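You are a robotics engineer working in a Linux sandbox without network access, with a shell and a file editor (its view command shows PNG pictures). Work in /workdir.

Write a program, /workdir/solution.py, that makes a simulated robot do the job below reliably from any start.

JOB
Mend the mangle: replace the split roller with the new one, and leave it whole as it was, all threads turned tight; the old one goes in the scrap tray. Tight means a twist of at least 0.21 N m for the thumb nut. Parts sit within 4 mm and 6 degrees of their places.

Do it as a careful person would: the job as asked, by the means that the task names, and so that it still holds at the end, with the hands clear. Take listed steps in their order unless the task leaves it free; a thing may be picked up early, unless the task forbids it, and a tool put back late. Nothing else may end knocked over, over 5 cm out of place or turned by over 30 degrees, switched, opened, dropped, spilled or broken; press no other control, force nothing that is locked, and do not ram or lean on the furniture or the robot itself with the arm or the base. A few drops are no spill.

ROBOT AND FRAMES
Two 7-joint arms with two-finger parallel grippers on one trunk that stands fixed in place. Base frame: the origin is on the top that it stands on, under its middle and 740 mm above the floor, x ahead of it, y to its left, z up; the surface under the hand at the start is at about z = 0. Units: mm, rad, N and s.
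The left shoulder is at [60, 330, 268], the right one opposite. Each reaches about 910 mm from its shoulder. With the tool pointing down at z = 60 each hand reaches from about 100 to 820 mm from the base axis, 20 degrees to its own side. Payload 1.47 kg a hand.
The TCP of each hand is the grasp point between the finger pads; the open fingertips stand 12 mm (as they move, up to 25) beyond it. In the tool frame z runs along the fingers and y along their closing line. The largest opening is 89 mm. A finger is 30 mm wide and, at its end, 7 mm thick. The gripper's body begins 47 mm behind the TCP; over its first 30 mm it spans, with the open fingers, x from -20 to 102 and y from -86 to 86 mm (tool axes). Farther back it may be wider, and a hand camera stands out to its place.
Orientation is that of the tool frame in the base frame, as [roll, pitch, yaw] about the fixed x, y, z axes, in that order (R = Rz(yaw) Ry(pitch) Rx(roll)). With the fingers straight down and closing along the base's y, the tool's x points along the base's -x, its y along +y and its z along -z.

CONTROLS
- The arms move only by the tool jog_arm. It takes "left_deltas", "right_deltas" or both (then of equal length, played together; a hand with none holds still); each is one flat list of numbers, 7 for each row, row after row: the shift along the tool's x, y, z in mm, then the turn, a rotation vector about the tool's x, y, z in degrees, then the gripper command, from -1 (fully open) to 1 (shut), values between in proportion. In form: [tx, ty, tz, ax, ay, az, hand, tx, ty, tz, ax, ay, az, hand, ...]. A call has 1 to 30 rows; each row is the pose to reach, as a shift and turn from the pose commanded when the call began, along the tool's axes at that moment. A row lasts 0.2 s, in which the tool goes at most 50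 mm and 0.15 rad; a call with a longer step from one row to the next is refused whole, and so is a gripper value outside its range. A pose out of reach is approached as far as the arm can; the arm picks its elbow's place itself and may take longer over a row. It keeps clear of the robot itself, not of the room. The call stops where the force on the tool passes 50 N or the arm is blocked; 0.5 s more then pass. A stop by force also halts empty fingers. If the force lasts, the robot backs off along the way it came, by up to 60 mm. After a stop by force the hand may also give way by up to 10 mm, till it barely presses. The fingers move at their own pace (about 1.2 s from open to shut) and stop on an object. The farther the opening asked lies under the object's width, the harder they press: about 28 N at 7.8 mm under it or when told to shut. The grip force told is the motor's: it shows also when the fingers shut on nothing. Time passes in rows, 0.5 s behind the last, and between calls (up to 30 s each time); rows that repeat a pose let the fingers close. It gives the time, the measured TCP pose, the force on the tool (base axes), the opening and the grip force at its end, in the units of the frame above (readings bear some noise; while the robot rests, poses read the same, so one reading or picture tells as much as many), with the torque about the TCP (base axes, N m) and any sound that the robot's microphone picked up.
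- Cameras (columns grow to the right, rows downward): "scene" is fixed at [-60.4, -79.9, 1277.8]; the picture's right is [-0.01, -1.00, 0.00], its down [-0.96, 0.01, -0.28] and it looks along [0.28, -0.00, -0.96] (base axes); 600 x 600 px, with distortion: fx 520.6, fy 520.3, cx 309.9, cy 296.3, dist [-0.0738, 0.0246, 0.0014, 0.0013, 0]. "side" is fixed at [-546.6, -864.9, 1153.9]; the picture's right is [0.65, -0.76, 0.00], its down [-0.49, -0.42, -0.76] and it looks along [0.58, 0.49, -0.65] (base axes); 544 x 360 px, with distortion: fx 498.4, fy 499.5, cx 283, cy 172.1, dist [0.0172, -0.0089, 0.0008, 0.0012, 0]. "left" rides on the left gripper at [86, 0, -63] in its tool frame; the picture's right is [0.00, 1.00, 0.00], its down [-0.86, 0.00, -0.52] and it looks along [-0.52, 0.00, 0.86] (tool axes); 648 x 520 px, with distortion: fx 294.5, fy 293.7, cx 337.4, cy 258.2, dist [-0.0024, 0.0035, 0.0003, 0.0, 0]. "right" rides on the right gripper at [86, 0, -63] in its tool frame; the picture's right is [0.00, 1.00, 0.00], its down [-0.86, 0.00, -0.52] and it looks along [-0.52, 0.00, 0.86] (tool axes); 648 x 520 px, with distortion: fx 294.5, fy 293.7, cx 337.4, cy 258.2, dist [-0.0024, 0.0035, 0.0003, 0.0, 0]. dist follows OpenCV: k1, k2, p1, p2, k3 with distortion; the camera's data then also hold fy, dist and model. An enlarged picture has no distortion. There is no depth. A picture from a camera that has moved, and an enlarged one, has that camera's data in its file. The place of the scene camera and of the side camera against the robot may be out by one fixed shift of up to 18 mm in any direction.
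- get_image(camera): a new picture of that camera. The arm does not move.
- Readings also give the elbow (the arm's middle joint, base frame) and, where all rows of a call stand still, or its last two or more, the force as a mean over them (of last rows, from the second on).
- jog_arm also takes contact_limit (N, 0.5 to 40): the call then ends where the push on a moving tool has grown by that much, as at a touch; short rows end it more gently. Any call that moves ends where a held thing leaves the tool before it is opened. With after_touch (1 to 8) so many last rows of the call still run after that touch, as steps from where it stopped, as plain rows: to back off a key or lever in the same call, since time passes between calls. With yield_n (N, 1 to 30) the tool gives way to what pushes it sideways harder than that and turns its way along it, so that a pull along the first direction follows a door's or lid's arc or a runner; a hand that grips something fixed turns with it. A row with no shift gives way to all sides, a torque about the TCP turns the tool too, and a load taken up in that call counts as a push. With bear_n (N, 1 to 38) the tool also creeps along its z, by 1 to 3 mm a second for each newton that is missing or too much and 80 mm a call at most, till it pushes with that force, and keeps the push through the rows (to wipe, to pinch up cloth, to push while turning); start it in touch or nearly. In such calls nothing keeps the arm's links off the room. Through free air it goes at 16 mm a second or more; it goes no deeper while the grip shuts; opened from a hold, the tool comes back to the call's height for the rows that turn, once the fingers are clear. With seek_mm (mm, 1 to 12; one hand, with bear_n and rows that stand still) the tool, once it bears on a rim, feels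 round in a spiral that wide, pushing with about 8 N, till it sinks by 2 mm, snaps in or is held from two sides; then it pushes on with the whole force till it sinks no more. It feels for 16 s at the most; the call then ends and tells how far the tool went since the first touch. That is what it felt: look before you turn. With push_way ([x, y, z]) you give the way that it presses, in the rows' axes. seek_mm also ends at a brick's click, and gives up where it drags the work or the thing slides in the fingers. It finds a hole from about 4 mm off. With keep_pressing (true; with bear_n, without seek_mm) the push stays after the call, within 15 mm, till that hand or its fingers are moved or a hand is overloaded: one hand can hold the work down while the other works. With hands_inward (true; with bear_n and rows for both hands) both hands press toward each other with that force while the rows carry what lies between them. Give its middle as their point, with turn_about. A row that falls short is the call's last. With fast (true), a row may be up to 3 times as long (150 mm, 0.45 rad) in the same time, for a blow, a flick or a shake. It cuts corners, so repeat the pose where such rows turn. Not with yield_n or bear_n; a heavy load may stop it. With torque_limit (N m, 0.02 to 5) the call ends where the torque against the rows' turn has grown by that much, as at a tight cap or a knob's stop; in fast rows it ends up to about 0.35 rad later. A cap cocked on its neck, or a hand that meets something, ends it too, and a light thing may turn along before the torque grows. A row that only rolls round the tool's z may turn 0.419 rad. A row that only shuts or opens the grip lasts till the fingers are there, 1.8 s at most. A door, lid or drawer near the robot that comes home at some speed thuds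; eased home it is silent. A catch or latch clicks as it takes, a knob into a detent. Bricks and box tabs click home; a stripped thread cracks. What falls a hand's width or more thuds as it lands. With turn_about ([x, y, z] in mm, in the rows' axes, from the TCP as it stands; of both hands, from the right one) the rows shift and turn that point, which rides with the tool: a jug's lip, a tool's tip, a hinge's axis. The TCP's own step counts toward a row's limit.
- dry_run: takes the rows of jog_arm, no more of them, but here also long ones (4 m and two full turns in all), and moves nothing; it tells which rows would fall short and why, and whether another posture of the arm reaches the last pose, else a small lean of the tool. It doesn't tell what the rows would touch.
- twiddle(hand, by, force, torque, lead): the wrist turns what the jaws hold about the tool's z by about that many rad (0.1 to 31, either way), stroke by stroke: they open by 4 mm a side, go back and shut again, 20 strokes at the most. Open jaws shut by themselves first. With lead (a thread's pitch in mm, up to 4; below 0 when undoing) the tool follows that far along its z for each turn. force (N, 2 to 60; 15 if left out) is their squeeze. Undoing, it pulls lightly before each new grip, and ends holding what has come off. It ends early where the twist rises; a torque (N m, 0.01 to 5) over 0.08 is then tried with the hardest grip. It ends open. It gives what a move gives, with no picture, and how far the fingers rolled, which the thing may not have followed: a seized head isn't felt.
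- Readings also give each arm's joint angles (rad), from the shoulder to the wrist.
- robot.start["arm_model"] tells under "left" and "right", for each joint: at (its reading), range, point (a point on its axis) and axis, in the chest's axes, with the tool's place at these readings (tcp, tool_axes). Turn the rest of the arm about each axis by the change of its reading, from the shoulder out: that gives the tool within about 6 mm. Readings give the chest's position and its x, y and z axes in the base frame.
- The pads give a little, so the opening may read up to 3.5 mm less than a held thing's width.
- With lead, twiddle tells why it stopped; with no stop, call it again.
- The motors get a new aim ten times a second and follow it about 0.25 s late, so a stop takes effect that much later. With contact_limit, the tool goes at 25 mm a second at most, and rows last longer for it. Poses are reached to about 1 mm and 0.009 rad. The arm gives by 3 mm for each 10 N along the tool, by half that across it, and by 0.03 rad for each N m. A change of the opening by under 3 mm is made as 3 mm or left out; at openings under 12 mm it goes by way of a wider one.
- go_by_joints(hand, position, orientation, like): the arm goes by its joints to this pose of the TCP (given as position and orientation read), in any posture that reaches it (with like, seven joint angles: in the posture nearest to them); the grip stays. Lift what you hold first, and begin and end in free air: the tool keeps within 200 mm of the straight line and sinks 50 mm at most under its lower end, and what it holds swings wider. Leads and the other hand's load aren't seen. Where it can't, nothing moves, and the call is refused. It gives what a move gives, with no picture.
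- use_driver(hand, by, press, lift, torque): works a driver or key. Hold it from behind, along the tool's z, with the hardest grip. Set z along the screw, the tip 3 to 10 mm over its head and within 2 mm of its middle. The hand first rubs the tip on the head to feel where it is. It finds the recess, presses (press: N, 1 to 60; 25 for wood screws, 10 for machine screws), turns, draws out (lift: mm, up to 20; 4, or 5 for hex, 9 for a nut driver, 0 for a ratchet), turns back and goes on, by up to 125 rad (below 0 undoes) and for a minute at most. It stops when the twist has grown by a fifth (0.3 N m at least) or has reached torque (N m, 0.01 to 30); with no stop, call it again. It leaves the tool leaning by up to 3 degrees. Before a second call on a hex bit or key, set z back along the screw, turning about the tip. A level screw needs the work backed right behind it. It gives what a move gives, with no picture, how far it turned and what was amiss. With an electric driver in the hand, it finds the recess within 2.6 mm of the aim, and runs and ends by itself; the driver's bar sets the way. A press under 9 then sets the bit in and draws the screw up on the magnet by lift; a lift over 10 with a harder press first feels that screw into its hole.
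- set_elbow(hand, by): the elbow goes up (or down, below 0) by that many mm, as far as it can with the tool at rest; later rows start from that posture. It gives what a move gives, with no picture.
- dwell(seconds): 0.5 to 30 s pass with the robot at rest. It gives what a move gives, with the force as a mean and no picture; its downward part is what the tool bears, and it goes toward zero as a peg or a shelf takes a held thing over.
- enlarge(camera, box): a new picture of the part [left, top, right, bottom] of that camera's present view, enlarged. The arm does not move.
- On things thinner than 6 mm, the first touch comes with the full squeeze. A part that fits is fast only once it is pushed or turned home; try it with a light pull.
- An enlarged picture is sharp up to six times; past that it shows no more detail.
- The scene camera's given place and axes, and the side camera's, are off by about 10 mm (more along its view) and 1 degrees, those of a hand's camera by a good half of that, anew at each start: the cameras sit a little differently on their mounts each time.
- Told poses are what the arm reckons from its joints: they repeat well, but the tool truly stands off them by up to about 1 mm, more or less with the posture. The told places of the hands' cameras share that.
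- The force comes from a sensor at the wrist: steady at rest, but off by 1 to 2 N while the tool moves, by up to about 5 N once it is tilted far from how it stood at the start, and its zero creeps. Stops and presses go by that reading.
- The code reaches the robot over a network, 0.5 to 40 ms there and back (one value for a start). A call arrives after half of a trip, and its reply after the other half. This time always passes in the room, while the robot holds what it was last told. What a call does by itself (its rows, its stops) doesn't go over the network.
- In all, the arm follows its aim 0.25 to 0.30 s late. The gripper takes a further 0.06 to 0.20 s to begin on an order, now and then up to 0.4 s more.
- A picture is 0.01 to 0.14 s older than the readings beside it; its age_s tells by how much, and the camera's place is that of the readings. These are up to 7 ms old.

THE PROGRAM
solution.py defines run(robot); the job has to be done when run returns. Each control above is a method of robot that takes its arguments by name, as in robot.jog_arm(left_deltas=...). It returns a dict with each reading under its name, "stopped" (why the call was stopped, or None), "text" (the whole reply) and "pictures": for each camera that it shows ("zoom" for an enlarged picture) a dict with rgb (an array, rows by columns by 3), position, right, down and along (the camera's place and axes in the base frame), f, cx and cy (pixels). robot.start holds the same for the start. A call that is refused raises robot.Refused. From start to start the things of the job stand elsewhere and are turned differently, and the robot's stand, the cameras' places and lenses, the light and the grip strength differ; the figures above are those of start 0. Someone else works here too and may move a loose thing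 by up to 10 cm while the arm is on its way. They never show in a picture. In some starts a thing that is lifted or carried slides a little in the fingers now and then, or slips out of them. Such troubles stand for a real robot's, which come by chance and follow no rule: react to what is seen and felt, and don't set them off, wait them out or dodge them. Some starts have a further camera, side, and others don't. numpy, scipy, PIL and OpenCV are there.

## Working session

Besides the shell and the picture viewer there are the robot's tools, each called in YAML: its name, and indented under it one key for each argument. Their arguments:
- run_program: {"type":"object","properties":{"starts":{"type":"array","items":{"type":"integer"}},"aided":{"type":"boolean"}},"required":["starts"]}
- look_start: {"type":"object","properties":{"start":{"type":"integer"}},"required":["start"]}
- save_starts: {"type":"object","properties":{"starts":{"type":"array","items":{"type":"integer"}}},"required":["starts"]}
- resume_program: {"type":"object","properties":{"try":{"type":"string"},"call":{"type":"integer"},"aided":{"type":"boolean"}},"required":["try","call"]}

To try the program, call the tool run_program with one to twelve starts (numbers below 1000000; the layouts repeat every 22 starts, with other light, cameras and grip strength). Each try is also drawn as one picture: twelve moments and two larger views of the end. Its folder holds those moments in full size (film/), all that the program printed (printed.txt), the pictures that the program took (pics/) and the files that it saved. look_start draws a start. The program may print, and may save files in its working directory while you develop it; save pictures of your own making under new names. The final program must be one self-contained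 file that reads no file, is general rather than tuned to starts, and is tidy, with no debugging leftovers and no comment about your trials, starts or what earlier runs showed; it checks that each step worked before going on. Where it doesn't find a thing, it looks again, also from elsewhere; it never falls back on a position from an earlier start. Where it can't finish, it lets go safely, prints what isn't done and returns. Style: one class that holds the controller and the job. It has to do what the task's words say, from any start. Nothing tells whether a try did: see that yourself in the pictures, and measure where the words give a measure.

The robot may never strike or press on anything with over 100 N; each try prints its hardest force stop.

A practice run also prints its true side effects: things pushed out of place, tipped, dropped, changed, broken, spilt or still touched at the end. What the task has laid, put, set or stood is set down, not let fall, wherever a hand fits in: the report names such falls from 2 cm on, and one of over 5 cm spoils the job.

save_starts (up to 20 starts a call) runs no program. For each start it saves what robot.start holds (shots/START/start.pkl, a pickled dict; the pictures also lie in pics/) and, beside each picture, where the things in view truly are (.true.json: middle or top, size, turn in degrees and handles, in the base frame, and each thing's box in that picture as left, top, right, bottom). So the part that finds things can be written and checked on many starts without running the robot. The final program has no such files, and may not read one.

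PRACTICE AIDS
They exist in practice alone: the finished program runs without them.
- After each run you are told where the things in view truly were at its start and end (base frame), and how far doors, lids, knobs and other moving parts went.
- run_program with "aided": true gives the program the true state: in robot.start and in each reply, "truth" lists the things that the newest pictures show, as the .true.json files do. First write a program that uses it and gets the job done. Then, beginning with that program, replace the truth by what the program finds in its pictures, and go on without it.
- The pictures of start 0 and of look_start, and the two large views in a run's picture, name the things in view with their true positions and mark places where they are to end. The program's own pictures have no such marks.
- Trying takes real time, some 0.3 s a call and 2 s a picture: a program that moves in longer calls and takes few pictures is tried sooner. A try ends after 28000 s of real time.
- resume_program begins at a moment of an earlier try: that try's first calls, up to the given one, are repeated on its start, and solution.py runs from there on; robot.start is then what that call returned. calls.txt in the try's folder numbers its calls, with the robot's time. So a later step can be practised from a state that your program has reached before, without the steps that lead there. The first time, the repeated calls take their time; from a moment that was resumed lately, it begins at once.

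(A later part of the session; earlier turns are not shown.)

run_program:
  starts: [148,149,150,151,152,153,154,155,156,157,158,159]

```text
start 148: the program ran to its end; ended at 843 s after 482 calls; force stops 0; side effects: mg nut0 is still touched; picture: runs/037_start148/film.png
truly, at the start (base frame, mm): mangle frame middle [482.0, -114.0, 117.0], turned 15.0 degrees; crank roller middle [512.0, -106.0, 64.0], turned 15.0 degrees; new roller middle [850.0, 50.0, 34.0], turned 90.0 degrees; bearing block middle [366.0, -144.0, 160.0], turned -165.0 degrees; bearing block middle [599.0, -84.0, 160.0], turned 15.0 degrees; leaf spring middle [482.0, -114.0, 190.0], turned 15.0 degrees; top bar middle [482.0, -114.0, 210.0], turned 15.0 degrees; thumb nut middle [371.0, -164.0, 227.0], turned 15.0 degrees; thumb nut middle [593.0, -64.0, 227.0], turned 15.0 degrees; split roller middle [482.0, -114.0, 129.0], turned 15.0 degrees; scrap top [143.0, 45.0, 4.0], turned -5.0 degrees
truly, at the end (base frame, mm): mangle frame middle [482.0, -114.0, 117.0], turned 15.0 degrees; crank roller middle [512.0, -106.0, 64.0], turned 15.0 degrees; new roller middle [482.0, -114.0, 129.0], turned -165.0 degrees; bearing block middle [366.0, -145.0, 160.0], turned -165.0 degrees; bearing block middle [598.0, -84.0, 160.0], turned 14.0 degrees; leaf spring middle [483.0, -114.0, 190.0], turned 14.0 degrees; top bar middle [483.0, -114.0, 210.0], turned 14.0 degrees; thumb nut middle [496.0, 109.0, 144.0], turned 90.0 degrees; thumb nut middle [400.0, 84.0, 9.0], turned 78.0 degrees; split roller middle [143.0, 46.0, 26.0], turned 85.0 degrees; scrap top [143.0, 46.0, 4.0], turned -5.0 degrees; roller rest middle [849.0, 50.0, 19.0], turned 0.0 degrees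; scrap tray middle [143.0, 46.0, 15.0], turned -5.0 degrees; folded beige shorts middle [361.0, -164.0, -163.0], turned -179.0 degrees
[227] second bearing block has slipped.
[359] second thumb nut has slipped.
[413] second thumb nut isn't to be seen.
[460] left hand finds no way with the second thumb nut.
[482] ABORT KeyError: 'too many tries'
[482] steps 12/14 cpu 132

start 149: the program ran to its end; ended at 1041 s after 549 calls; force stops 0; side effects: none; picture: runs/037_start149/film.png
truly, at the start (base frame, mm): mangle frame middle [180.0, 107.0, 117.0], turned -103.0 degrees; crank roller middle [173.0, 76.0, 64.0], turned -103.0 degrees; new roller middle [300.0, -300.0, 34.0], turned 0.0 degrees; bearing block middle [207.0, 224.0, 160.0], turned 77.0 degrees; bearing block middle [152.0, -11.0, 160.0], turned -103.0 degrees; top bar middle [180.0, 107.0, 210.0], turned -103.0 degrees; thumb nut middle [186.0, 228.0, 227.0], turned -103.0 degrees; thumb nut middle [173.0, -15.0, 227.0], turned -103.0 degrees; split roller middle [180.0, 107.0, 129.0], turned -103.0 degrees; scrap top [317.0, 445.0, 4.0], turned -97.0 degrees
truly, at the end (base frame, mm): mangle frame middle [180.0, 106.0, 117.0], turned -103.0 degrees; crank roller middle [173.0, 76.0, 64.0], turned -103.0 degrees; new roller middle [180.0, 107.0, 129.0], turned 77.0 degrees; bearing block middle [207.0, 224.0, 160.0], turned 77.0 degrees; bearing block middle [153.0, -10.0, 160.0], turned -103.0 degrees; leaf spring middle [180.0, 106.0, 190.0], turned -103.0 degrees; top bar middle [180.0, 106.0, 210.0], turned -103.0 degrees; thumb nut middle [186.0, 228.0, 227.0], turned -33.0 degrees; thumb nut middle [173.0, -15.0, 227.0], turned -85.0 degrees; split roller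 middle [319.0, 442.0, 26.0], turned -7.0 degrees; scrap top [317.0, 445.0, 4.0], turned -97.0 degrees
[51] first thumb nut has slipped.
[99] Trying again: no hand gets to the first thumb nut.
[417] Trying again: no hand gets to the first thumb nut.
[549] steps 14/14 cpu 115

start 150: the program ran to its end; ended at 990 s after 820 calls; force stops 0; side effects: mg yoke is still touched; picture: runs/037_start150/film.png
truly, at the start (base frame, mm): mangle frame middle [187.0, -99.0, 117.0], turned -81.0 degrees; crank roller middle [192.0, -129.0, 64.0], turned -81.0 degrees; new roller middle [235.0, -461.0, 29.0], turned -94.0 degrees; bearing block middle [168.0, 20.0, 160.0], turned 99.0 degrees; bearing block middle [206.0, -217.0, 160.0], turned -81.0 degrees; leaf spring middle [187.0, -99.0, 190.0], turned -81.0 degrees; top bar middle [187.0, -99.0, 210.0], turned -81.0 degrees; thumb nut middle [147.0, 17.0, 227.0], turned -81.0 degrees; thumb nut middle [226.0, -214.0, 227.0], turned -81.0 degrees; split roller middle [187.0, -99.0, 129.0], turned -81.0 degrees; scrap top [312.0, 268.0, 4.0], turned -112.0 degrees
truly, at the end (base frame, mm): mangle frame middle [187.0, -99.0, 117.0], turned -81.0 degrees; crank roller middle [192.0, -129.0, 64.0], turned -81.0 degrees; new roller middle [187.0, -99.0, 129.0], turned -81.0 degrees; bearing block middle [168.0, 21.0, 160.0], turned 99.0 degrees; bearing block middle [206.0, -218.0, 160.0], turned -81.0 degrees; leaf spring middle [187.0, -98.0, 190.0], turned -81.0 degrees; top bar middle [189.0, -99.0, 263.0], turned -81.0 degrees; thumb nut middle [375.0, 12.0, 9.0], turned -63.0 degrees; thumb nut middle [399.0, -156.0, 9.0], turned 20.0 degrees; split roller middle [311.0, 268.0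, 26.0], turned -22.0 degrees; scrap top [312.0, 268.0, 4.0], turned -112.0 degrees
[93] top bar has slipped.
[388] top bar won't go into its seat.
[820] ABORT KeyError: 'too many tries'
[820] steps 11/14 cpu 56

start 151: the program ran to its end; ended at 678 s after 360 calls; force stops 0; side effects: none; picture: runs/037_start151/film.png
truly, at the start (base frame, mm): mangle frame middle [193.0, -105.0, 117.0], turned -71.0 degrees; crank roller middle [202.0, -135.0, 64.0], turned -71.0 degrees; new roller middle [300.0, -500.0, 34.0], turned 0.0 degrees; bearing block middle [154.0, 9.0, 160.0], turned 109.0 degrees; bearing block middle [231.0, -219.0, 160.0], turned -71.0 degrees; top bar middle [193.0, -105.0, 210.0], turned -71.0 degrees; thumb nut middle [134.0, 2.0, 227.0], turned -71.0 degrees; thumb nut middle [251.0, -212.0, 227.0], turned -71.0 degrees; split roller middle [193.0, -105.0, 129.0], turned -71.0 degrees; scrap top [310.0, 218.0, 4.0], turned -101.0 degrees; mangle leaflet middle [567.0, -556.0, 133.0], turned -90.0 degrees; roller rest middle [300.0, -500.0, 19.0], turned -90.0 degrees
truly, at the end (base frame, mm): mangle frame middle [193.0, -105.0, 117.0], turned -71.0 degrees; crank roller middle [202.0, -135.0, 64.0], turned -71.0 degrees; new roller middle [193.0, -105.0, 129.0], turned 108.0 degrees; bearing block middle [155.0, 9.0, 160.0], turned 108.0 degrees; bearing block middle [231.0, -219.0, 160.0], turned -71.0 degrees; leaf spring middle [193.0, -105.0, 190.0], turned -71.0 degrees; top bar middle [193.0, -104.0, 210.0], turned -71.0 degrees; thumb nut middle [134.0, 2.0, 227.0], turned -152.0 degrees; thumb nut middle [251.0, -212.0, 227.0], turned -92.0 degrees; split roller middle [311.0, 219.0, 26.0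], turned -11.0 degrees; scrap top [310.0, 218.0, 4.0], turned -101.0 degrees
[360] steps 14/14 cpu 33

start 152: the program ran to its end; ended at 674 s after 355 calls; force stops 0; side effects: none; picture: runs/037_start152/film.png
truly, at the start (base frame, mm): mangle frame middle [185.0, 13.0, 117.0], turned -98.0 degrees; crank roller middle [181.0, -18.0, 64.0], turned -98.0 degrees; new roller middle [300.0, -400.0, 34.0], turned 0.0 degrees; bearing block middle [201.0, 132.0, 160.0], turned 82.0 degrees; bearing block middle [169.0, -106.0, 160.0], turned -98.0 degrees; leaf spring middle [185.0, 13.0, 190.0], turned -98.0 degrees; top bar middle [185.0, 13.0, 210.0], turned -98.0 degrees; thumb nut middle [180.0, 135.0, 227.0], turned -98.0 degrees; thumb nut middle [190.0, -109.0, 227.0], turned -98.0 degrees; split roller middle [185.0, 13.0, 129.0], turned -98.0 degrees; scrap top [312.0, 276.0, 4.0], turned -100.0 degrees
truly, at the end (base frame, mm): mangle frame middle [185.0, 13.0, 117.0], turned -98.0 degrees; crank roller middle [181.0, -18.0, 64.0], turned -98.0 degrees; new roller middle [185.0, 13.0, 129.0], turned 82.0 degrees; bearing block middle [168.0, -107.0, 160.0], turned -98.0 degrees; leaf spring middle [185.0, 12.0, 189.0], turned -98.0 degrees; top bar middle [185.0, 12.0, 210.0], turned -98.0 degrees; thumb nut middle [180.0, 135.0, 227.0], turned -92.0 degrees; thumb nut middle [190.0, -109.0, 227.0], turned -104.0 degrees; split roller middle [312.0, 276.0, 26.0], turned -10.0 degrees; scrap top [312.0, 276.0, 4.0], turned -100.0 degrees
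[355] steps 14/14 cpu 31

start 153: the program ran to its end; ended at 711 s after 392 calls; force stops 0; side effects: none; picture: runs/037_start153/film.png
truly, at the start (base frame, mm): mangle frame middle [175.0, 18.0, 117.0], turned -84.0 degrees; crank roller middle [178.0, -13.0, 64.0], turned -84.0 degrees; new roller middle [300.0, -300.0, 34.0], turned 0.0 degrees; bearing block middle [163.0, 138.0, 160.0], turned 96.0 degrees; bearing block middle [187.0, -101.0, 160.0], turned -84.0 degrees; leaf spring middle [175.0, 18.0, 190.0], turned -84.0 degrees; top bar middle [175.0, 18.0, 210.0], turned -84.0 degrees; thumb nut middle [142.0, 135.0, 227.0], turned -84.0 degrees; thumb nut middle [208.0, -99.0, 227.0], turned -84.0 degrees; split roller middle [175.0, 18.0, 129.0], turned -84.0 degrees; scrap top [294.0, 456.0, 4.0], turned -97.0 degrees
truly, at the end (base frame, mm): mangle frame middle [175.0, 18.0, 117.0], turned -84.0 degrees; crank roller middle [178.0, -13.0, 64.0], turned -84.0 degrees; new roller middle [175.0, 18.0, 129.0], turned -84.0 degrees; bearing block middle [164.0, 137.0, 160.0], turned 96.0 degrees; bearing block middle [188.0, -102.0, 160.0], turned -84.0 degrees; leaf spring middle [175.0, 18.0, 190.0], turned 96.0 degrees; top bar middle [175.0, 17.0, 210.0], turned -84.0 degrees; thumb nut middle [142.0, 135.0, 227.0], turned -122.0 degrees; thumb nut middle [208.0, -99.0, 227.0], turned -102.0 degrees; split roller middle [296.0, 455.0, 26.0], turned -7.0 degrees; scrap top [294.0, 456.0, 4.0], turned -97.0 degrees
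[212] first bearing block isn't between the fingers.
[392] steps 14/14 cpu 45

start 154: the program ran to its end; ended at 756 s after 414 calls; force stops 0; side effects: none; picture: runs/037_start154/film.png
truly, at the start (base frame, mm): mangle frame middle [151.0, 39.0, 117.0], turned -86.0 degrees; crank roller middle [153.0, 9.0, 64.0], turned -86.0 degrees; new roller middle [300.0, -400.0, 34.0], turned 0.0 degrees; bearing block middle [143.0, 159.0, 160.0], turned 94.0 degrees; bearing block middle [158.0, -80.0, 160.0], turned -86.0 degrees; leaf spring middle [151.0, 39.0, 190.0], turned -86.0 degrees; top bar middle [151.0, 39.0, 210.0], turned -86.0 degrees; thumb nut middle [122.0, 158.0, 227.0], turned -86.0 degrees; thumb nut middle [179.0, -79.0, 227.0], turned -86.0 degrees; split roller middle [151.0, 39.0, 129.0], turned -86.0 degrees; scrap top [345.0, 371.0, 4.0], turned -96.0 degrees
truly, at the end (base frame, mm): mangle frame middle [151.0, 39.0, 117.0], turned -86.0 degrees; crank roller middle [153.0, 9.0, 64.0], turned -86.0 degrees; new roller middle [151.0, 39.0, 129.0], turned 94.0 degrees; bearing block middle [143.0, 159.0, 160.0], turned 94.0 degrees; bearing block middle [158.0, -81.0, 160.0], turned -86.0 degrees; leaf spring middle [150.0, 39.0, 189.0], turned -86.0 degrees; top bar middle [151.0, 38.0, 210.0], turned -86.0 degrees; thumb nut middle [122.0, 158.0, 227.0], turned -73.0 degrees; thumb nut middle [179.0, -79.0, 227.0], turned -46.0 degrees; split roller middle [345.0, 372.0, 26.0], turned -6.0 degrees; scrap top [345.0, 371.0, 4.0], turned -96.0 degrees
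[146] second bearing block sticks in the mangle.
[244] first bearing block isn't between the fingers.
[414] steps 14/14 cpu 55

start 155: the program ran to its end; ended at 738 s after 413 calls; force stops 0; side effects: none; picture: runs/037_start155/film.png
truly, at the start (base frame, mm): mangle frame middle [237.0, 245.0, 117.0], turned -83.0 degrees; crank roller middle [241.0, 215.0, 64.0], turned -83.0 degrees; new roller middle [273.0, -229.0, 30.0], turned -72.0 degrees; bearing block middle [222.0, 365.0, 160.0], turned 97.0 degrees; bearing block middle [252.0, 126.0, 160.0], turned -83.0 degrees; top bar middle [237.0, 245.0, 210.0], turned -83.0 degrees; thumb nut middle [201.0, 362.0, 227.0], turned -83.0 degrees; thumb nut middle [273.0, 129.0, 227.0], turned -83.0 degrees; split roller middle [237.0, 245.0, 129.0], turned -83.0 degrees; scrap top [370.0, 516.0, 4.0], turned -97.0 degrees
truly, at the end (base frame, mm): mangle frame middle [237.0, 245.0, 117.0], turned -83.0 degrees; crank roller middle [241.0, 215.0, 64.0], turned -83.0 degrees; new roller middle [238.0, 246.0, 129.0], turned 97.0 degrees; bearing block middle [222.0, 365.0, 161.0], turned 97.0 degrees; bearing block middle [252.0, 126.0, 161.0], turned -83.0 degrees; leaf spring middle [236.0, 245.0, 190.0], turned -83.0 degrees; top bar middle [237.0, 246.0, 210.0], turned -83.0 degrees; thumb nut middle [201.0, 362.0, 227.0], turned -82.0 degrees; thumb nut middle [273.0, 129.0, 227.0], turned -76.0 degrees; split roller middle [371.0, 516.0, 26.0], turned -7.0 degrees; scrap top [370.0, 516.0, 4.0], turned -97.0 degrees
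[176] fingers met something on their way to the new roller.
[209] right hand finds no way with the new roller.
[413] steps 14/14 cpu 38

start 156: the program ran to its end; ended at 738 s after 399 calls; force stops 0; side effects: none; picture: runs/037_start156/film.png
truly, at the start (base frame, mm): mangle frame middle [227.0, 246.0, 117.0], turned -100.0 degrees; crank roller middle [221.0, 215.0, 64.0], turned -100.0 degrees; new roller middle [350.0, -250.0, 34.0], turned 0.0 degrees; bearing block middle [248.0, 364.0, 160.0], turned 80.0 degrees; bearing block middle [206.0, 127.0, 160.0], turned -100.0 degrees; leaf spring middle [227.0, 246.0, 190.0], turned -100.0 degrees; top bar middle [227.0, 246.0, 210.0], turned -100.0 degrees; thumb nut middle [227.0, 367.0, 227.0], turned -100.0 degrees; thumb nut middle [227.0, 124.0, 227.0], turned -100.0 degrees; split roller middle [227.0, 246.0, 129.0], turned -100.0 degrees; scrap top [365.0, 474.0, 4.0], turned -91.0 degrees
truly, at the end (base frame, mm): mangle frame middle [228.0, 246.0, 117.0], turned -100.0 degrees; crank roller middle [223.0, 215.0, 64.0], turned -100.0 degrees; new roller middle [228.0, 246.0, 129.0], turned 81.0 degrees; bearing block middle [248.0, 364.0, 160.0], turned 80.0 degrees; bearing block middle [208.0, 127.0, 160.0], turned -99.0 degrees; leaf spring middle [228.0, 245.0, 190.0], turned -100.0 degrees; top bar middle [229.0, 247.0, 210.0], turned -99.0 degrees; thumb nut middle [227.0, 367.0, 227.0], turned -137.0 degrees; thumb nut middle [229.0, 124.0, 227.0], turned -120.0 degrees; split roller middle [365.0, 473.0, 26.0], turned -1.0 degrees; scrap top [365.0, 474.0, 4.0], turned -91.0 degrees
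[97] top bar has slipped.
[217] first bearing block has slipped.
[399] steps 14/14 cpu 36

start 157: the program ran to its end; ended at 797 s after 445 calls; force stops 0; side effects: none; picture: runs/037_start157/film.png
truly, at the start (base frame, mm): mangle frame middle [190.0, 4.0, 117.0], turned -98.0 degrees; crank roller middle [185.0, -26.0, 64.0], turned -98.0 degrees; new roller middle [300.0, -300.0, 34.0], turned 0.0 degrees; bearing block middle [207.0, 123.0, 160.0], turned 82.0 degrees; bearing block middle [172.0, -115.0, 160.0], turned -98.0 degrees; leaf spring middle [190.0, 4.0, 190.0], turned -98.0 degrees; top bar middle [190.0, 4.0, 210.0], turned -98.0 degrees; thumb nut middle [186.0, 126.0, 227.0], turned -98.0 degrees; thumb nut middle [193.0, -117.0, 227.0], turned -98.0 degrees; split roller middle [190.0, 4.0, 129.0], turned -98.0 degrees; scrap top [308.0, 413.0, 4.0], turned -71.0 degrees
truly, at the end (base frame, mm): mangle frame middle [190.0, 4.0, 117.0], turned -98.0 degrees; crank roller middle [185.0, -26.0, 64.0], turned -98.0 degrees; new roller middle [189.0, 4.0, 129.0], turned 82.0 degrees; bearing block middle [207.0, 123.0, 160.0], turned 82.0 degrees; bearing block middle [173.0, -115.0, 160.0], turned -98.0 degrees; leaf spring middle [190.0, 4.0, 189.0], turned 82.0 degrees; top bar middle [190.0, 3.0, 210.0], turned -98.0 degrees; thumb nut middle [186.0, 126.0, 227.0], turned -131.0 degrees; thumb nut middle [193.0, -117.0, 227.0], turned -74.0 degrees; split roller middle [307.0, 410.0, 26.0], turned 19.0 degrees; scrap top [308.0, 413.0, 4.0], turned -71.0 degrees
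[178] new roller isn't between the fingers.
[214] second bearing block has slipped.
[377] first thumb nut isn't between the fingers.
[445] steps 14/14 cpu 61

start 158: the program ran to its end; ended at 694 s after 366 calls; force stops 0; side effects: none; picture: runs/037_start158/film.png
truly, at the start (base frame, mm): mangle frame middle [175.0, 55.0, 117.0], turned -92.0 degrees; crank roller middle [174.0, 24.0, 64.0], turned -92.0 degrees; new roller middle [300.0, -300.0, 34.0], turned 0.0 degrees; bearing block middle [179.0, 175.0, 160.0], turned 88.0 degrees; bearing block middle [171.0, -65.0, 160.0], turned -92.0 degrees; leaf spring middle [175.0, 55.0, 190.0], turned -92.0 degrees; top bar middle [175.0, 55.0, 210.0], turned -92.0 degrees; thumb nut middle [158.0, 176.0, 227.0], turned -92.0 degrees; thumb nut middle [192.0, -65.0, 227.0], turned -92.0 degrees; split roller middle [175.0, 55.0, 129.0], turned -92.0 degrees; scrap top [294.0, 433.0, 4.0], turned -70.0 degrees
truly, at the end (base frame, mm): mangle frame middle [175.0, 55.0, 117.0], turned -92.0 degrees; crank roller middle [174.0, 24.0, 64.0], turned -92.0 degrees; new roller middle [175.0, 54.0, 129.0], turned 88.0 degrees; bearing block middle [178.0, 175.0, 160.0], turned 88.0 degrees; bearing block middle [171.0, -65.0, 160.0], turned -92.0 degrees; leaf spring middle [175.0, 54.0, 190.0], turned -92.0 degrees; top bar middle [175.0, 54.0, 210.0], turned -92.0 degrees; thumb nut middle [158.0, 176.0, 227.0], turned -81.0 degrees; thumb nut middle [192.0, -66.0, 227.0], turned -50.0 degrees; split roller middle [295.0, 434.0, 26.0], turned 20.0 degrees; scrap top [294.0, 433.0, 4.0], turned -70.0 degrees
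[366] steps 14/14 cpu 34

start 159: the program ran to its end; ended at 701 s after 363 calls; force stops 0; side effects: none; picture: runs/037_start159/film.png
truly, at the start (base frame, mm): mangle frame middle [168.0, 10.0, 117.0], turned -79.0 degrees; crank roller middle [173.0, -20.0, 64.0], turned -79.0 degrees; new roller middle [216.0, -437.0, 29.0], turned 83.0 degrees; bearing block middle [145.0, 129.0, 160.0], turned 101.0 degrees; bearing block middle [190.0, -108.0, 160.0], turned -79.0 degrees; leaf spring middle [168.0, 10.0, 190.0], turned -79.0 degrees; top bar middle [168.0, 10.0, 210.0], turned -79.0 degrees; thumb nut middle [125.0, 124.0, 227.0], turned -79.0 degrees; thumb nut middle [211.0, -104.0, 227.0], turned -79.0 degrees; split roller middle [168.0, 10.0, 129.0], turned -79.0 degrees; scrap top [317.0, 306.0, 4.0], turned -106.0 degrees
truly, at the end (base frame, mm): mangle frame middle [168.0, 10.0, 117.0], turned -79.0 degrees; crank roller middle [173.0, -20.0, 64.0], turned -79.0 degrees; new roller middle [168.0, 11.0, 129.0], turned -79.0 degrees; bearing block middle [145.0, 129.0, 161.0], turned 101.0 degrees; bearing block middle [190.0, -107.0, 161.0], turned -79.0 degrees; leaf spring middle [167.0, 11.0, 190.0], turned -79.0 degrees; top bar middle [168.0, 10.0, 210.0], turned -79.0 degrees; thumb nut middle [125.0, 124.0, 227.0], turned -7.0 degrees; thumb nut middle [211.0, -103.0, 227.0], turned -54.0 degrees; split roller middle [318.0, 306.0, 26.0], turned -16.0 degrees; scrap top [317.0, 306.0, 4.0], turned -106.0 degrees
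[363] steps 14/14 cpu 37
```

```bash
cd /workdir; cat dev/lg.sh; W=200 dev/lg.sh 037_start150 84 125
```

```text
#!/bin/bash
# lg.sh TRY FROM TO [grep -v pattern]
awk -v a=$2 -v b=$3 '/^[0-9]+ /{n=$1} n>=a && n<=b' $(ls $1/log.txt /workdir/runs/$1*/log.txt 2>/dev/null) | grep -v "truth\|dry_\|get_ \|fit fitted${4:+\|$4}" | sed -E 's/jog_ //; s/\[[-0-9., ]*\] (.*)->/\1->/; s/contact_limit/cl/; s/torque_limit/tl/; s/, /,/g; s/ +/ /g' | cut -c1-${W:-170}
84 t213 R approach>go 9r -> [192.3,-130.7,308.6] (0.0 0.0 -80.7) F[0.3,-0.2,-0.3] T[0.03,0.02,-0.01] w47.6 
 fit measure_mangle FRAME [85] (187.5 -97.0 -0.3 | -0.1 -0.2 99.1) moved [ 1.01 -0.35 -0.26] [-0.04 -0.17 -0.06] share 0.93 n 604
 mangle (187.3 -97.9 -0.1 | -0.0 -0.0 99.2) seen True mount [ 0.94 4.99 -7.32] [0.16 0.62 0.52]
87 t214 R take>move 2r -> [192.6,-129.9,270.4] (0.0 0.0 -80.8) F[0.1,-0.3,0.0] T[0.05,-0.03,-0.01] w47.6 
88 t216 R take>move 9r {'cl': 5} -> [192.2,-129.8,228.2] (-0.1 -0.1 -80.8) F[0.1,-0.1,0.0] T[0.02,-0.01,0.0] w47.6 
89 t217 R take>grip 1r -> [192.2,-130.1,229.0] (0.0 -0.1 -80.8) F[0.15,-0.21,0.05] T[0.05,-0.01,-0.02] w35.9 
90 t220 R rise>move 8r {'cl': 9.6} -> [192.5,-130.4,266.0] (0.0 -0.1 -80.8) F[0.2,-0.1,-1.5] T[-0.03,0.0,-0.02] w35.9 
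91 t220 R rise>move 1r -> [192.8,-129.8,281.1] (-0.1 -0.1 -80.8) F[0.1,0.0,-1.6] T[-0.04,0.0,-0.01] w35.9 
93 t222 R carry>go 12r -> [306.6,-81.6,258.1] (-0.2 0.0 -80.7) F[0.5,0.0,0.3] T[0.03,0.04,-0.01] w0.0 STOP 5 (right hand): the held thing left the tool; the commanded pose is now the measured one
##### Trying again: the top bar has slipped out of the fingers.
94 t224 R back_off>grip 1r -> [307.0,-81.5,258.0] (-0.2 0.0 -80.7) F[0.28,-0.35,-0.24] T[0.05,0.03,-0.01] w48.4 
96 t225 R bring>back_off 3r -> [307.1,-82.5,333.1] (-0.2 0.0 -80.7) F[0.3,-0.3,-0.3] T[0.05,0.02,-0.01] w48.1 
98 t226 R look_at>go 5r -> [300.4,-206.1,339.9] (-0.0 0.2 -89.9) F[0.0,-0.2,-0.3] T[0.04,-0.01,0.0] w48.4 
 find top bar True 260 [99] (315.8 -40.2 0.0 | -0.0 -0.0 116.7) was (301.3 -50.0 0.0 | 0.0 0.0 99.3) shares [0.83,0.28]
 find scrap tray True 150 [99] (311.5 271.2 0.0 | 0.0 0.0 158.0) was (313.4 267.4 0.0 | 0.0 0.0 158.1) shares [1.0,0.81,0.8]
 find first thumb nut True 150 [99] (375.0 13.5 0.0 | 0.0 0.0 159.8) was (376.0 12.0 0.0 | 0.0 0.0 159.2) shares [0.95,0.93,0.76]
 find second thumb nut True 150 [99] (400.2 -152.8 17.0 | 180.0 0.0 69.8) was (400.0 -156.0 0.0 | 0.0 0.0 -110.8) shares [0.73,0.68,0.67]
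101 t230 R approach>go 8r -> [343.1,-93.2,107.1] (0.0 0.1 -63.3) F[0.0,0.1,-0.2] T[-0.01,-0.02,0.0] w48.4 
 find top bar True 150 [102] (313.3 -48.7 14.7 | 0.1 0.4 116.3) was (315.8 -40.2 0.0 | -0.0 -0.0 116.7) shares [1.0,0.33,0.32]
104 t233 R approach>go 3r -> [339.8,-102.2,122.0] (-0.2 -0.5 -63.9) F[0.2,-0.2,0.0] T[0.02,0.01,-0.01] w48.4 
 find top bar True 150 [105] (313.2 -48.7 14.6 | -0.1 0.4 116.3) was (313.3 -48.7 14.7 | 0.1 0.4 116.3) shares [1.0,0.35]
107 t234 R take>move 2r -> [327.4,-76.9,83.0] (0.1 -0.4 -63.8) F[0.2,-0.3,0.1] T[0.06,0.01,0.0] w48.4 
108 t236 R take>move 9r {'cl': 5} -> [326.8,-77.7,41.9] (0.1 -0.3 -63.8) F[0.1,-0.1,0.1] T[0.01,-0.02,0.0] w48.4 
 fit has_stayed BAR [109] (313.1 -49.2 14.9 | -0.0 0.4 116.3) moved [-0.34 0.33 0.26] [0.08 0.04 0.03] share 0.85 n 186
110 t238 R take>grip 1r -> [326.8,-77.6,42.1] (0.2 -0.4 -63.8) F[0.19,-0.1,0.22] T[-0.07,-0.12,0.01] w35.9 
111 t239 R rise>move 4r -> [327.9,-77.4,102.3] (0.2 -0.4 -63.8) F[0.2,-0.1,-1.2] T[-0.02,-0.02,-0.01] w35.9 
113 t242 R carry>go 6r -> [525.1,-92.2,86.2] (-0.1 -0.1 -81.0) F[0.2,-0.1,-1.5] T[-0.02,0.01,-0.01] w35.9 
 fit measure_load BAR [114] (520.0 -60.9 59.1 | 0.2 0.2 99.2) moved [-0.26 0.12 -0.02] [0.07 0.11 0.13] share 0.89 n 149
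 fit measure_load BAR [114] (520.0 -60.9 59.1 | 0.2 0.2 99.2) moved [-0.27 0.12 -0.04] [0.1 0.14 0.13] share 0.89 n 149
 fit measure_load BAR [114] (520.0 -60.9 59.1 | 0.2 0.2 99.2) moved [-0.27 0.12 -0.04] [0.1 0.14 0.13] share 0.89 n 149
115 t243 R set_down>move 3r -> [524.8,-90.6,39.1] (-0.1 0.1 -80.9) F[0.2,0.1,-1.2] T[-0.04,0.0,0.01] w35.9 
116 t245 R set_down>lower 11r {'cl': 3} -> [525.5,-91.5,26.1] (0.0 0.3 -80.9) F[-0.1,0.0,-0.5] T[-0.09,-0.06,-0.01] w35.9 STOP 10
117 t247 R let_go>grip 1r -> [525.6,-91.5,26.1] (0.0 0.3 -80.9) F[-0.03,-0.1,-0.1] T[0.03,0.0,-0.01] w48.4 
118 t248 R let_go>move 3r -> [523.9,-91.4,105.5] (0.0 0.3 -80.9) F[-0.1,-0.3,-0.4] T[0.04,-0.04,-0.01] w48.4 
##### Done: take off the top bar.
120 t251 R approach>go 12r -> [187.2,-97.3,288.4] (0.1 -0.1 -80.8) F[0.1,0.0,-0.2] T[0.0,-0.01,-0.01] w27.3 
 fit measure_mangle FRAME [121] (187.3 -97.6 -0.3 | -0.0 -0.2 99.0) moved [ 0.31 -0.03 -0.21] [ 0. -0.15 -0.12] share 0.90 n 927
 mangle (187.3 -98.0 -0.1 | -0.0 -0.0 99.1) seen True mount [ 0.92 5.03 -7.32] [0.17 0.62 0.51]
123 t252 R take>move 2r -> [186.5,-97.9,246.6] (-0.0 -0.2 -80.8) F[-0.1,-0.3,0.1] T[0.05,-0.03,0.0] w27.3 
124 t255 R take>move 8r {'cl': 5} -> [187.2,-97.5,208.6] (-0.0 -0.1 -80.9) F[-0.1,-0.3,0.0] T[0.03,-0.05,0.0] w27.3 
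125 t256 R take>grip 1r -> [187.2,-97.7,209.8] (-0.0 -0.1 -80.8) F[0.05,-0.35,-0.16] T[0.03,-0.03,0.0] w15.1 
```

```bash
cd /workdir; W=200 dev/lg.sh 037_start150 305 350
```

```text
306 t500 R take>move 2r -> [515.7,-28.2,68.7] (0.0 0.1 99.3) F[0.1,-0.6,0.1] T[0.09,0.0,0.03] w48.4 
307 t502 R take>move 9r {'cl': 5} -> [515.6,-28.7,26.8] (0.0 0.1 99.3) F[0.0,-0.2,-0.2] T[0.02,0.0,0.01] w48.4 
 fit has_stayed BAR [308] (520.2 -60.0 -0.9 | -0.0 0.1 99.2) moved [-0.09 0.37 -0.86] [-0.04 0.1 -0.05] share 0.90 n 186
309 t504 R take>grip 1r -> [515.6,-28.8,27.1] (-0.1 0.1 99.3) F[-0.15,-0.26,0.08] T[0.04,-0.03,0.02] w35.9 
310 t505 R rise>move 3r -> [515.4,-29.3,86.9] (0.0 0.0 99.3) F[0.0,-0.4,-1.8] T[0.1,0.0,0.0] w35.9 
312 t509 R carry>go 11r -> [250.8,-20.3,280.3] (-0.3 -0.2 98.8) F[0.0,-0.4,-1.3] T[0.11,0.01,0.01] w35.9 
 fit measure_load BAR [313] (255.7 -51.4 252.4 | -0.3 -0.2 98.7) moved [ 0.35 0.02 -0.78] [-0.02 0.06 -0.1 ] share 0.91 n 149
 fit measure_load BAR [313] (255.7 -51.5 252.3 | -0.3 -0.2 98.7) moved [ 0.34 0.02 -0.84] [-0.02 0.06 -0.1 ] share 0.91 n 149
 fit measure_load BAR [313] (255.7 -51.5 252.3 | -0.3 -0.2 98.7) moved [ 0.34 0.02 -0.84] [-0.02 0.07 -0.1 ] share 0.91 n 149
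 fit measure_mangle FRAME [313] (187.6 -97.8 -0.4 | -0.0 -0.1 98.8) moved [-0.13 -0.15 -0.33] [-0.02 0.02 -0.14] share 0.86 n 118
 mangle (187.4 -97.6 -0.1 | -0.0 -0.1 98.9) seen True mount [ 1.05 5.25 -7.61] [0.21 0.54 0.59]
314 t510 R feel_in>move 2r -> [182.2,-66.4,282.3] (-0.1 -0.1 98.9) F[0.1,-0.3,-1.5] T[0.09,0.01,0.0] w35.9 
315 t511 R feel_in>move 2r -> [182.3,-66.5,264.3] (0.0 -0.1 98.9) F[-0.3,-0.5,-1.4] T[0.13,-0.04,0.01] w35.9 
316 t512 R feel_in>lower 17r {'cl': 4} -> [182.4,-66.1,262.1] (0.0 -0.1 98.9) F[0.0,-0.6,-0.1] T[0.11,0.0,0.02] w35.9 STOP 5 
317 t513 R feel_in>move 1r -> [182.3,-66.2,262.6] (0.0 -0.1 98.9) F[-0.1,-0.4,-1.7] T[0.12,-0.01,0.01] w35.9 
318 t515 R feel_in>lower 16r {'cl': 8} -> [182.6,-65.7,262.1] (0.0 -0.1 98.9) F[0.1,-0.5,-0.2] T[0.11,0.01,-0.02] w35.9 STOP 5 
319 t516 R rise>move 1r {'cl': 9.6} -> [183.3,-66.9,266.6] (0.0 -0.1 98.9) F[-0.1,-0.3,-1.7] T[0.09,-0.01,0.0] w35.9 
320 t516 R rise>move 1r -> [182.7,-66.4,282.0] (0.0 -0.1 98.9) F[0.0,-0.5,-1.8] T[0.13,0.0,0.0] w35.9 
322 t518 R carry>go 4r -> [251.4,-20.5,282.2] (-0.1 -0.6 99.2) F[-0.1,-0.4,-1.4] T[0.1,-0.02,0.0] w35.9 
 fit measure_load BAR [323] (256.4 -51.4 254.1 | -0.1 -0.6 99.1) moved [ 0.34 0.02 -0.76] [-0.03 0.06 -0.08] share 0.89 n 149
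 fit measure_load BAR [323] (256.4 -51.5 254.0 | -0.1 -0.6 99.1) moved [ 0.33 0.02 -0.81] [-0.03 0.06 -0.08] share 0.89 n 149
 fit measure_load BAR [323] (256.4 -51.5 254.0 | -0.1 -0.6 99.1) moved [ 0.33 0.02 -0.81] [-0.03 0.06 -0.08] share 0.89 n 149
 fit measure_mangle FRAME [323] (187.1 -97.7 -0.5 | -0.0 -0.1 98.8) moved [-0.05 0.31 -0.39] [-0.02 -0.02 -0.13] share 0.90 n 116
 mangle (187.4 -97.7 -0.1 | -0.0 -0.1 98.9) seen True mount [ 1.05 5.25 -7.61] [0.21 0.54 0.6 ]
324 t519 R feel_in>move 2r -> [182.2,-67.9,280.8] (-0.1 -0.6 99.2) F[0.0,-0.5,-1.7] T[0.09,0.01,0.01] w35.9 
325 t520 R feel_in>move 2r -> [182.6,-67.2,265.1] (-0.1 -0.5 99.2) F[0.2,-0.7,-1.5] T[0.12,0.01,0.0] w35.9 
326 t522 R feel_in>lower 17r {'cl': 4} -> [182.4,-66.2,262.2] (-0.2 -0.2 99.2) F[-0.2,-0.6,0.1] T[0.05,-0.02,-0.02] w35.9 STOP 5 
327 t523 R feel_in>move 1r -> [182.1,-66.7,262.5] (0.3 0.1 99.2) F[0.0,-0.4,-1.3] T[0.1,0.0,0.0] w35.9 
328 t524 R feel_in>lower 16r {'cl': 8} -> [182.5,-65.9,262.1] (0.2 0.0 99.1) F[-0.2,-0.9,0.3] T[0.09,0.01,-0.01] w35.9 STOP 5 
329 t525 R rise>move 1r {'cl': 9.6} -> [181.9,-67.1,266.6] (0.2 -0.1 99.1) F[0.0,-0.3,-1.6] T[0.1,-0.01,0.0] w35.9 
330 t526 R rise>move 1r -> [181.8,-66.7,282.2] (0.2 -0.1 99.2) F[0.0,-0.3,-1.5] T[0.08,0.0,-0.01] w35.9 
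 fit measure_load BAR [331] (186.8 -97.9 254.3 | 0.2 -0.1 99.2) moved [ 0.36 -0. -0.8 ] [-0.01 0.04 -0.05] share 0.91 n 149
 fit measure_load BAR [331] (186.8 -97.9 254.3 | 0.2 -0.1 99.2) moved [ 0.35 -0. -0.87] [-0. 0.03 -0.05] share 0.91 n 149
 fit measure_load BAR [331] (186.8 -97.9 254.3 | 0.2 -0.1 99.2) moved [ 0.35 -0. -0.87] [-0. 0.03 -0.05] share 0.91 n 149
332 t527 R feel_in>move 1r -> [182.3,-66.2,281.8] (-0.1 -0.3 98.7) F[0.1,-0.3,-1.7] T[0.1,0.01,-0.02] w35.9 
333 t528 R feel_in>move 2r -> [182.6,-66.3,264.5] (-0.2 -0.5 98.7) F[0.0,-0.5,-1.5] T[0.12,-0.01,0.01] w35.9 
334 t529 R feel_in>lower 17r {'cl': 4} -> [182.8,-66.2,262.0] (-0.0 -0.1 98.9) F[-0.3,-0.6,0.2] T[0.06,0.0,0.03] w35.9 STOP 4 
335 t530 R feel_in>move 1r -> [181.9,-67.0,262.5] (-0.0 -0.2 98.9) F[0.1,-0.2,-1.6] T[0.07,0.02,0.0] w35.9 
336 t532 R feel_in>lower 16r {'cl': 8} -> [183.0,-66.0,262.0] (-0.0 -0.1 98.9) F[-0.3,-0.6,0.2] T[0.01,-0.03,0.0] w35.9 STOP 5 
337 t532 R rise>move 1r {'cl': 9.6} -> [182.5,-66.6,267.0] (0.1 -0.2 98.9) F[0.0,-0.3,-1.7] T[0.09,-0.01,-0.01] w35.9 
338 t533 R rise>move 1r -> [182.1,-66.7,281.5] (-0.0 -0.2 98.9) F[0.0,-0.3,-1.5] T[0.07,0.0,-0.01] w35.9 
 fit measure_load BAR [339] (187.0 -97.9 253.6 | -0.1 -0.1 98.9) moved [ 0.36 -0. -0.79] [-0.02 0.06 -0.04] share 0.91 n 149
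 fit measure_load BAR [339] (187.0 -97.9 253.6 | -0.1 -0.1 98.9) moved [ 0.34 0. -0.85] [-0.02 0.06 -0.04] share 0.91 n 149
 fit measure_load BAR [339] (187.0 -97.9 253.6 | -0.1 -0.1 98.9) moved [ 0.34 0. -0.85] [-0.02 0.06 -0.04] share 0.91 n 149
340 t534 R feel_in>move 1r -> [182.2,-68.1,281.7] (-0.0 -0.2 98.9) F[-0.1,-0.3,-1.7] T[0.07,0.0,0.0] w35.9 
341 t535 R feel_in>move 2r -> [182.6,-67.5,264.6] (-0.0 -0.2 98.9) F[-0.1,-0.4,-1.5] T[0.1,-0.02,-0.01] w35.9 
342 t537 R feel_in>lower 17r {'cl': 4} -> [182.7,-67.3,261.9] (-0.0 -0.1 98.9) F[-0.2,-0.6,0.0] T[0.05,0.01,-0.01] w35.9 STOP 5 
343 t537 R feel_in>move 1r -> [182.6,-67.5,262.4] (-0.0 -0.2 98.9) F[-0.1,-0.3,-1.6] T[0.08,-0.01,-0.01] w35.9 
344 t539 R feel_in>lower 17r {'cl': 8} -> [182.9,-67.0,261.9] (-0.0 -0.1 98.9) F[0.0,-0.8,0.3] T[0.05,0.02,-0.03] w35.9 STOP 5 
345 t540 R rise>move 1r {'cl': 9.6} -> [182.0,-67.9,266.6] (0.1 -0.2 98.9) F[-0.1,-0.7,-1.9] T[0.13,-0.01,-0.01] w35.9 
346 t540 R rise>move 1r -> [182.4,-67.9,282.1] (-0.0 -0.2 98.9) F[0.0,-0.2,-1.6] T[0.07,0.01,0.0] w35.9 
 fit measure_load BAR [347] (187.3 -99.1 254.2 | -0.1 -0.1 98.9) moved [ 0.36 -0.02 -0.76] [-0.02 0.09 -0.02] share 0.91 n 148
 fit measure_load BAR [347] (187.3 -99.1 254.2 | -0.1 -0.1 98.9) moved [ 0.35 -0.02 -0.82] [-0.03 0.09 -0.02] share 0.91 n 149
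 fit measure_load BAR [347] (187.3 -99.1 254.2 | -0.1 -0.1 98.9) moved [ 0.35 -0.02 -0.82] [-0.03 0.09 -0.02] share 0.91 n 149
348 t541 R feel_in>move 1r -> [181.5,-66.9,281.7] (-0.0 -0.2 98.9) F[0.1,-0.3,-1.6] T[0.07,0.02,0.0] w35.9 
349 t542 R feel_in>move 2r -> [182.3,-67.2,264.9] (-0.0 -0.2 98.9) F[-0.1,-0.3,-1.3] T[0.09,-0.02,0.0] w35.9 
350 t544 R feel_in>lower 17r {'cl': 4} -> [181.8,-66.7,261.9] (-0.0 -0.1 98.9) F[0.1,-0.1,0.1] T[0.03,-0.01,-0.02] w35.9 STOP 4 
```

```bash
cd /workdir; cat dev/crop.py; ls runs/037_start150/pics | head -60 | tr '\n' ' '; python3 dev/crop.py 037_start150 313,-48,15 170 99 102 105
```

```text
"""crop.py RUN X,Y,Z RADIUS_MM call... : crops round a world point, with the best fit of that call drawn"""
import sys; sys.path.insert(0,'/workdir/dev')
from rec import *
r=load(sys.argv[1]); p=np.array(eval(sys.argv[2]),float); R=float(sys.argv[3]); ims=[]; S=220
for c in map(int,sys.argv[4:]):
    (cc,h),=[k for k in r.files if k[0]==c]; v=view_of(loadpic(r.files[cc,h]))
    fs=[(f,w) for f in r.fits for w in f['views'] if w[0]==c]
    v.pose=fs[0][1][2] if fs else camera_of(loadpic(r.files[cc,h])); q,d=project(v,p); k=S/2/(R*v.lens[0,0]/d)
    M=np.array([[k,0,S/2-k*q[0]],[0,k,S/2-k*q[1]]]); im=cv2.warpAffine(v.rgb,M,(S,S),flags=cv2.INTER_CUBIC)
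    near=[(f,w) for f,w in fs if f['n']==c and np.linalg.norm(f['pose'][:3,3]-p)<R and f['name'] not in('FRAME','TRAY')]
    if near:
        f,w=max(near,key=lambda x:x[0]['share'])
        for x in w[3][w[4]]: cv2.circle(im,tuple(int(t) for t in np.rint((M@(*x,1))*16)),10,(255,0,0),-1,cv2.LINE_AA,4)
        cv2.putText(im,'%.2f'%f['share'],(60,14),0,0.5,(0,0,255),1)
    cv2.putText(im,str(c),(3,14),0,0.5,(0,0,255),1); ims.append(im)
sheet(ims,4)
000_left.json 000_left.png 000_right.json 000_right.png 000_scene.json 000_scene.png 000_side.json 000_side.png 007_left.json 007_left.png 008_right.json 008_right.png 012_left.json 012_left.png 015_left.json 015_left.png 019_left.json 019_left.png 027_right.json 027_right.png 032_right.json 032_right.png 035_right.json 035_right.png 039_right.json 039_right.png 067_right.json 067_right.png 075_right.json 075_right.png 102_right.json 102_right.png 109_right.json 109_right.png 124_right.json 124_right.png 128_right.json 128_right.png 131_right.json 131_right.png 135_right.json 135_right.png 141_right.json 141_right.png 148_right.json 148_right.png 158_right.json 158_right.png 169_right.json 169_right.png 179_right.json 179_right.png 187_right.json 187_right.png 197_right.json 197_right.png 204_right.json 204_right.png 228_right.json 228_right.png 
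```

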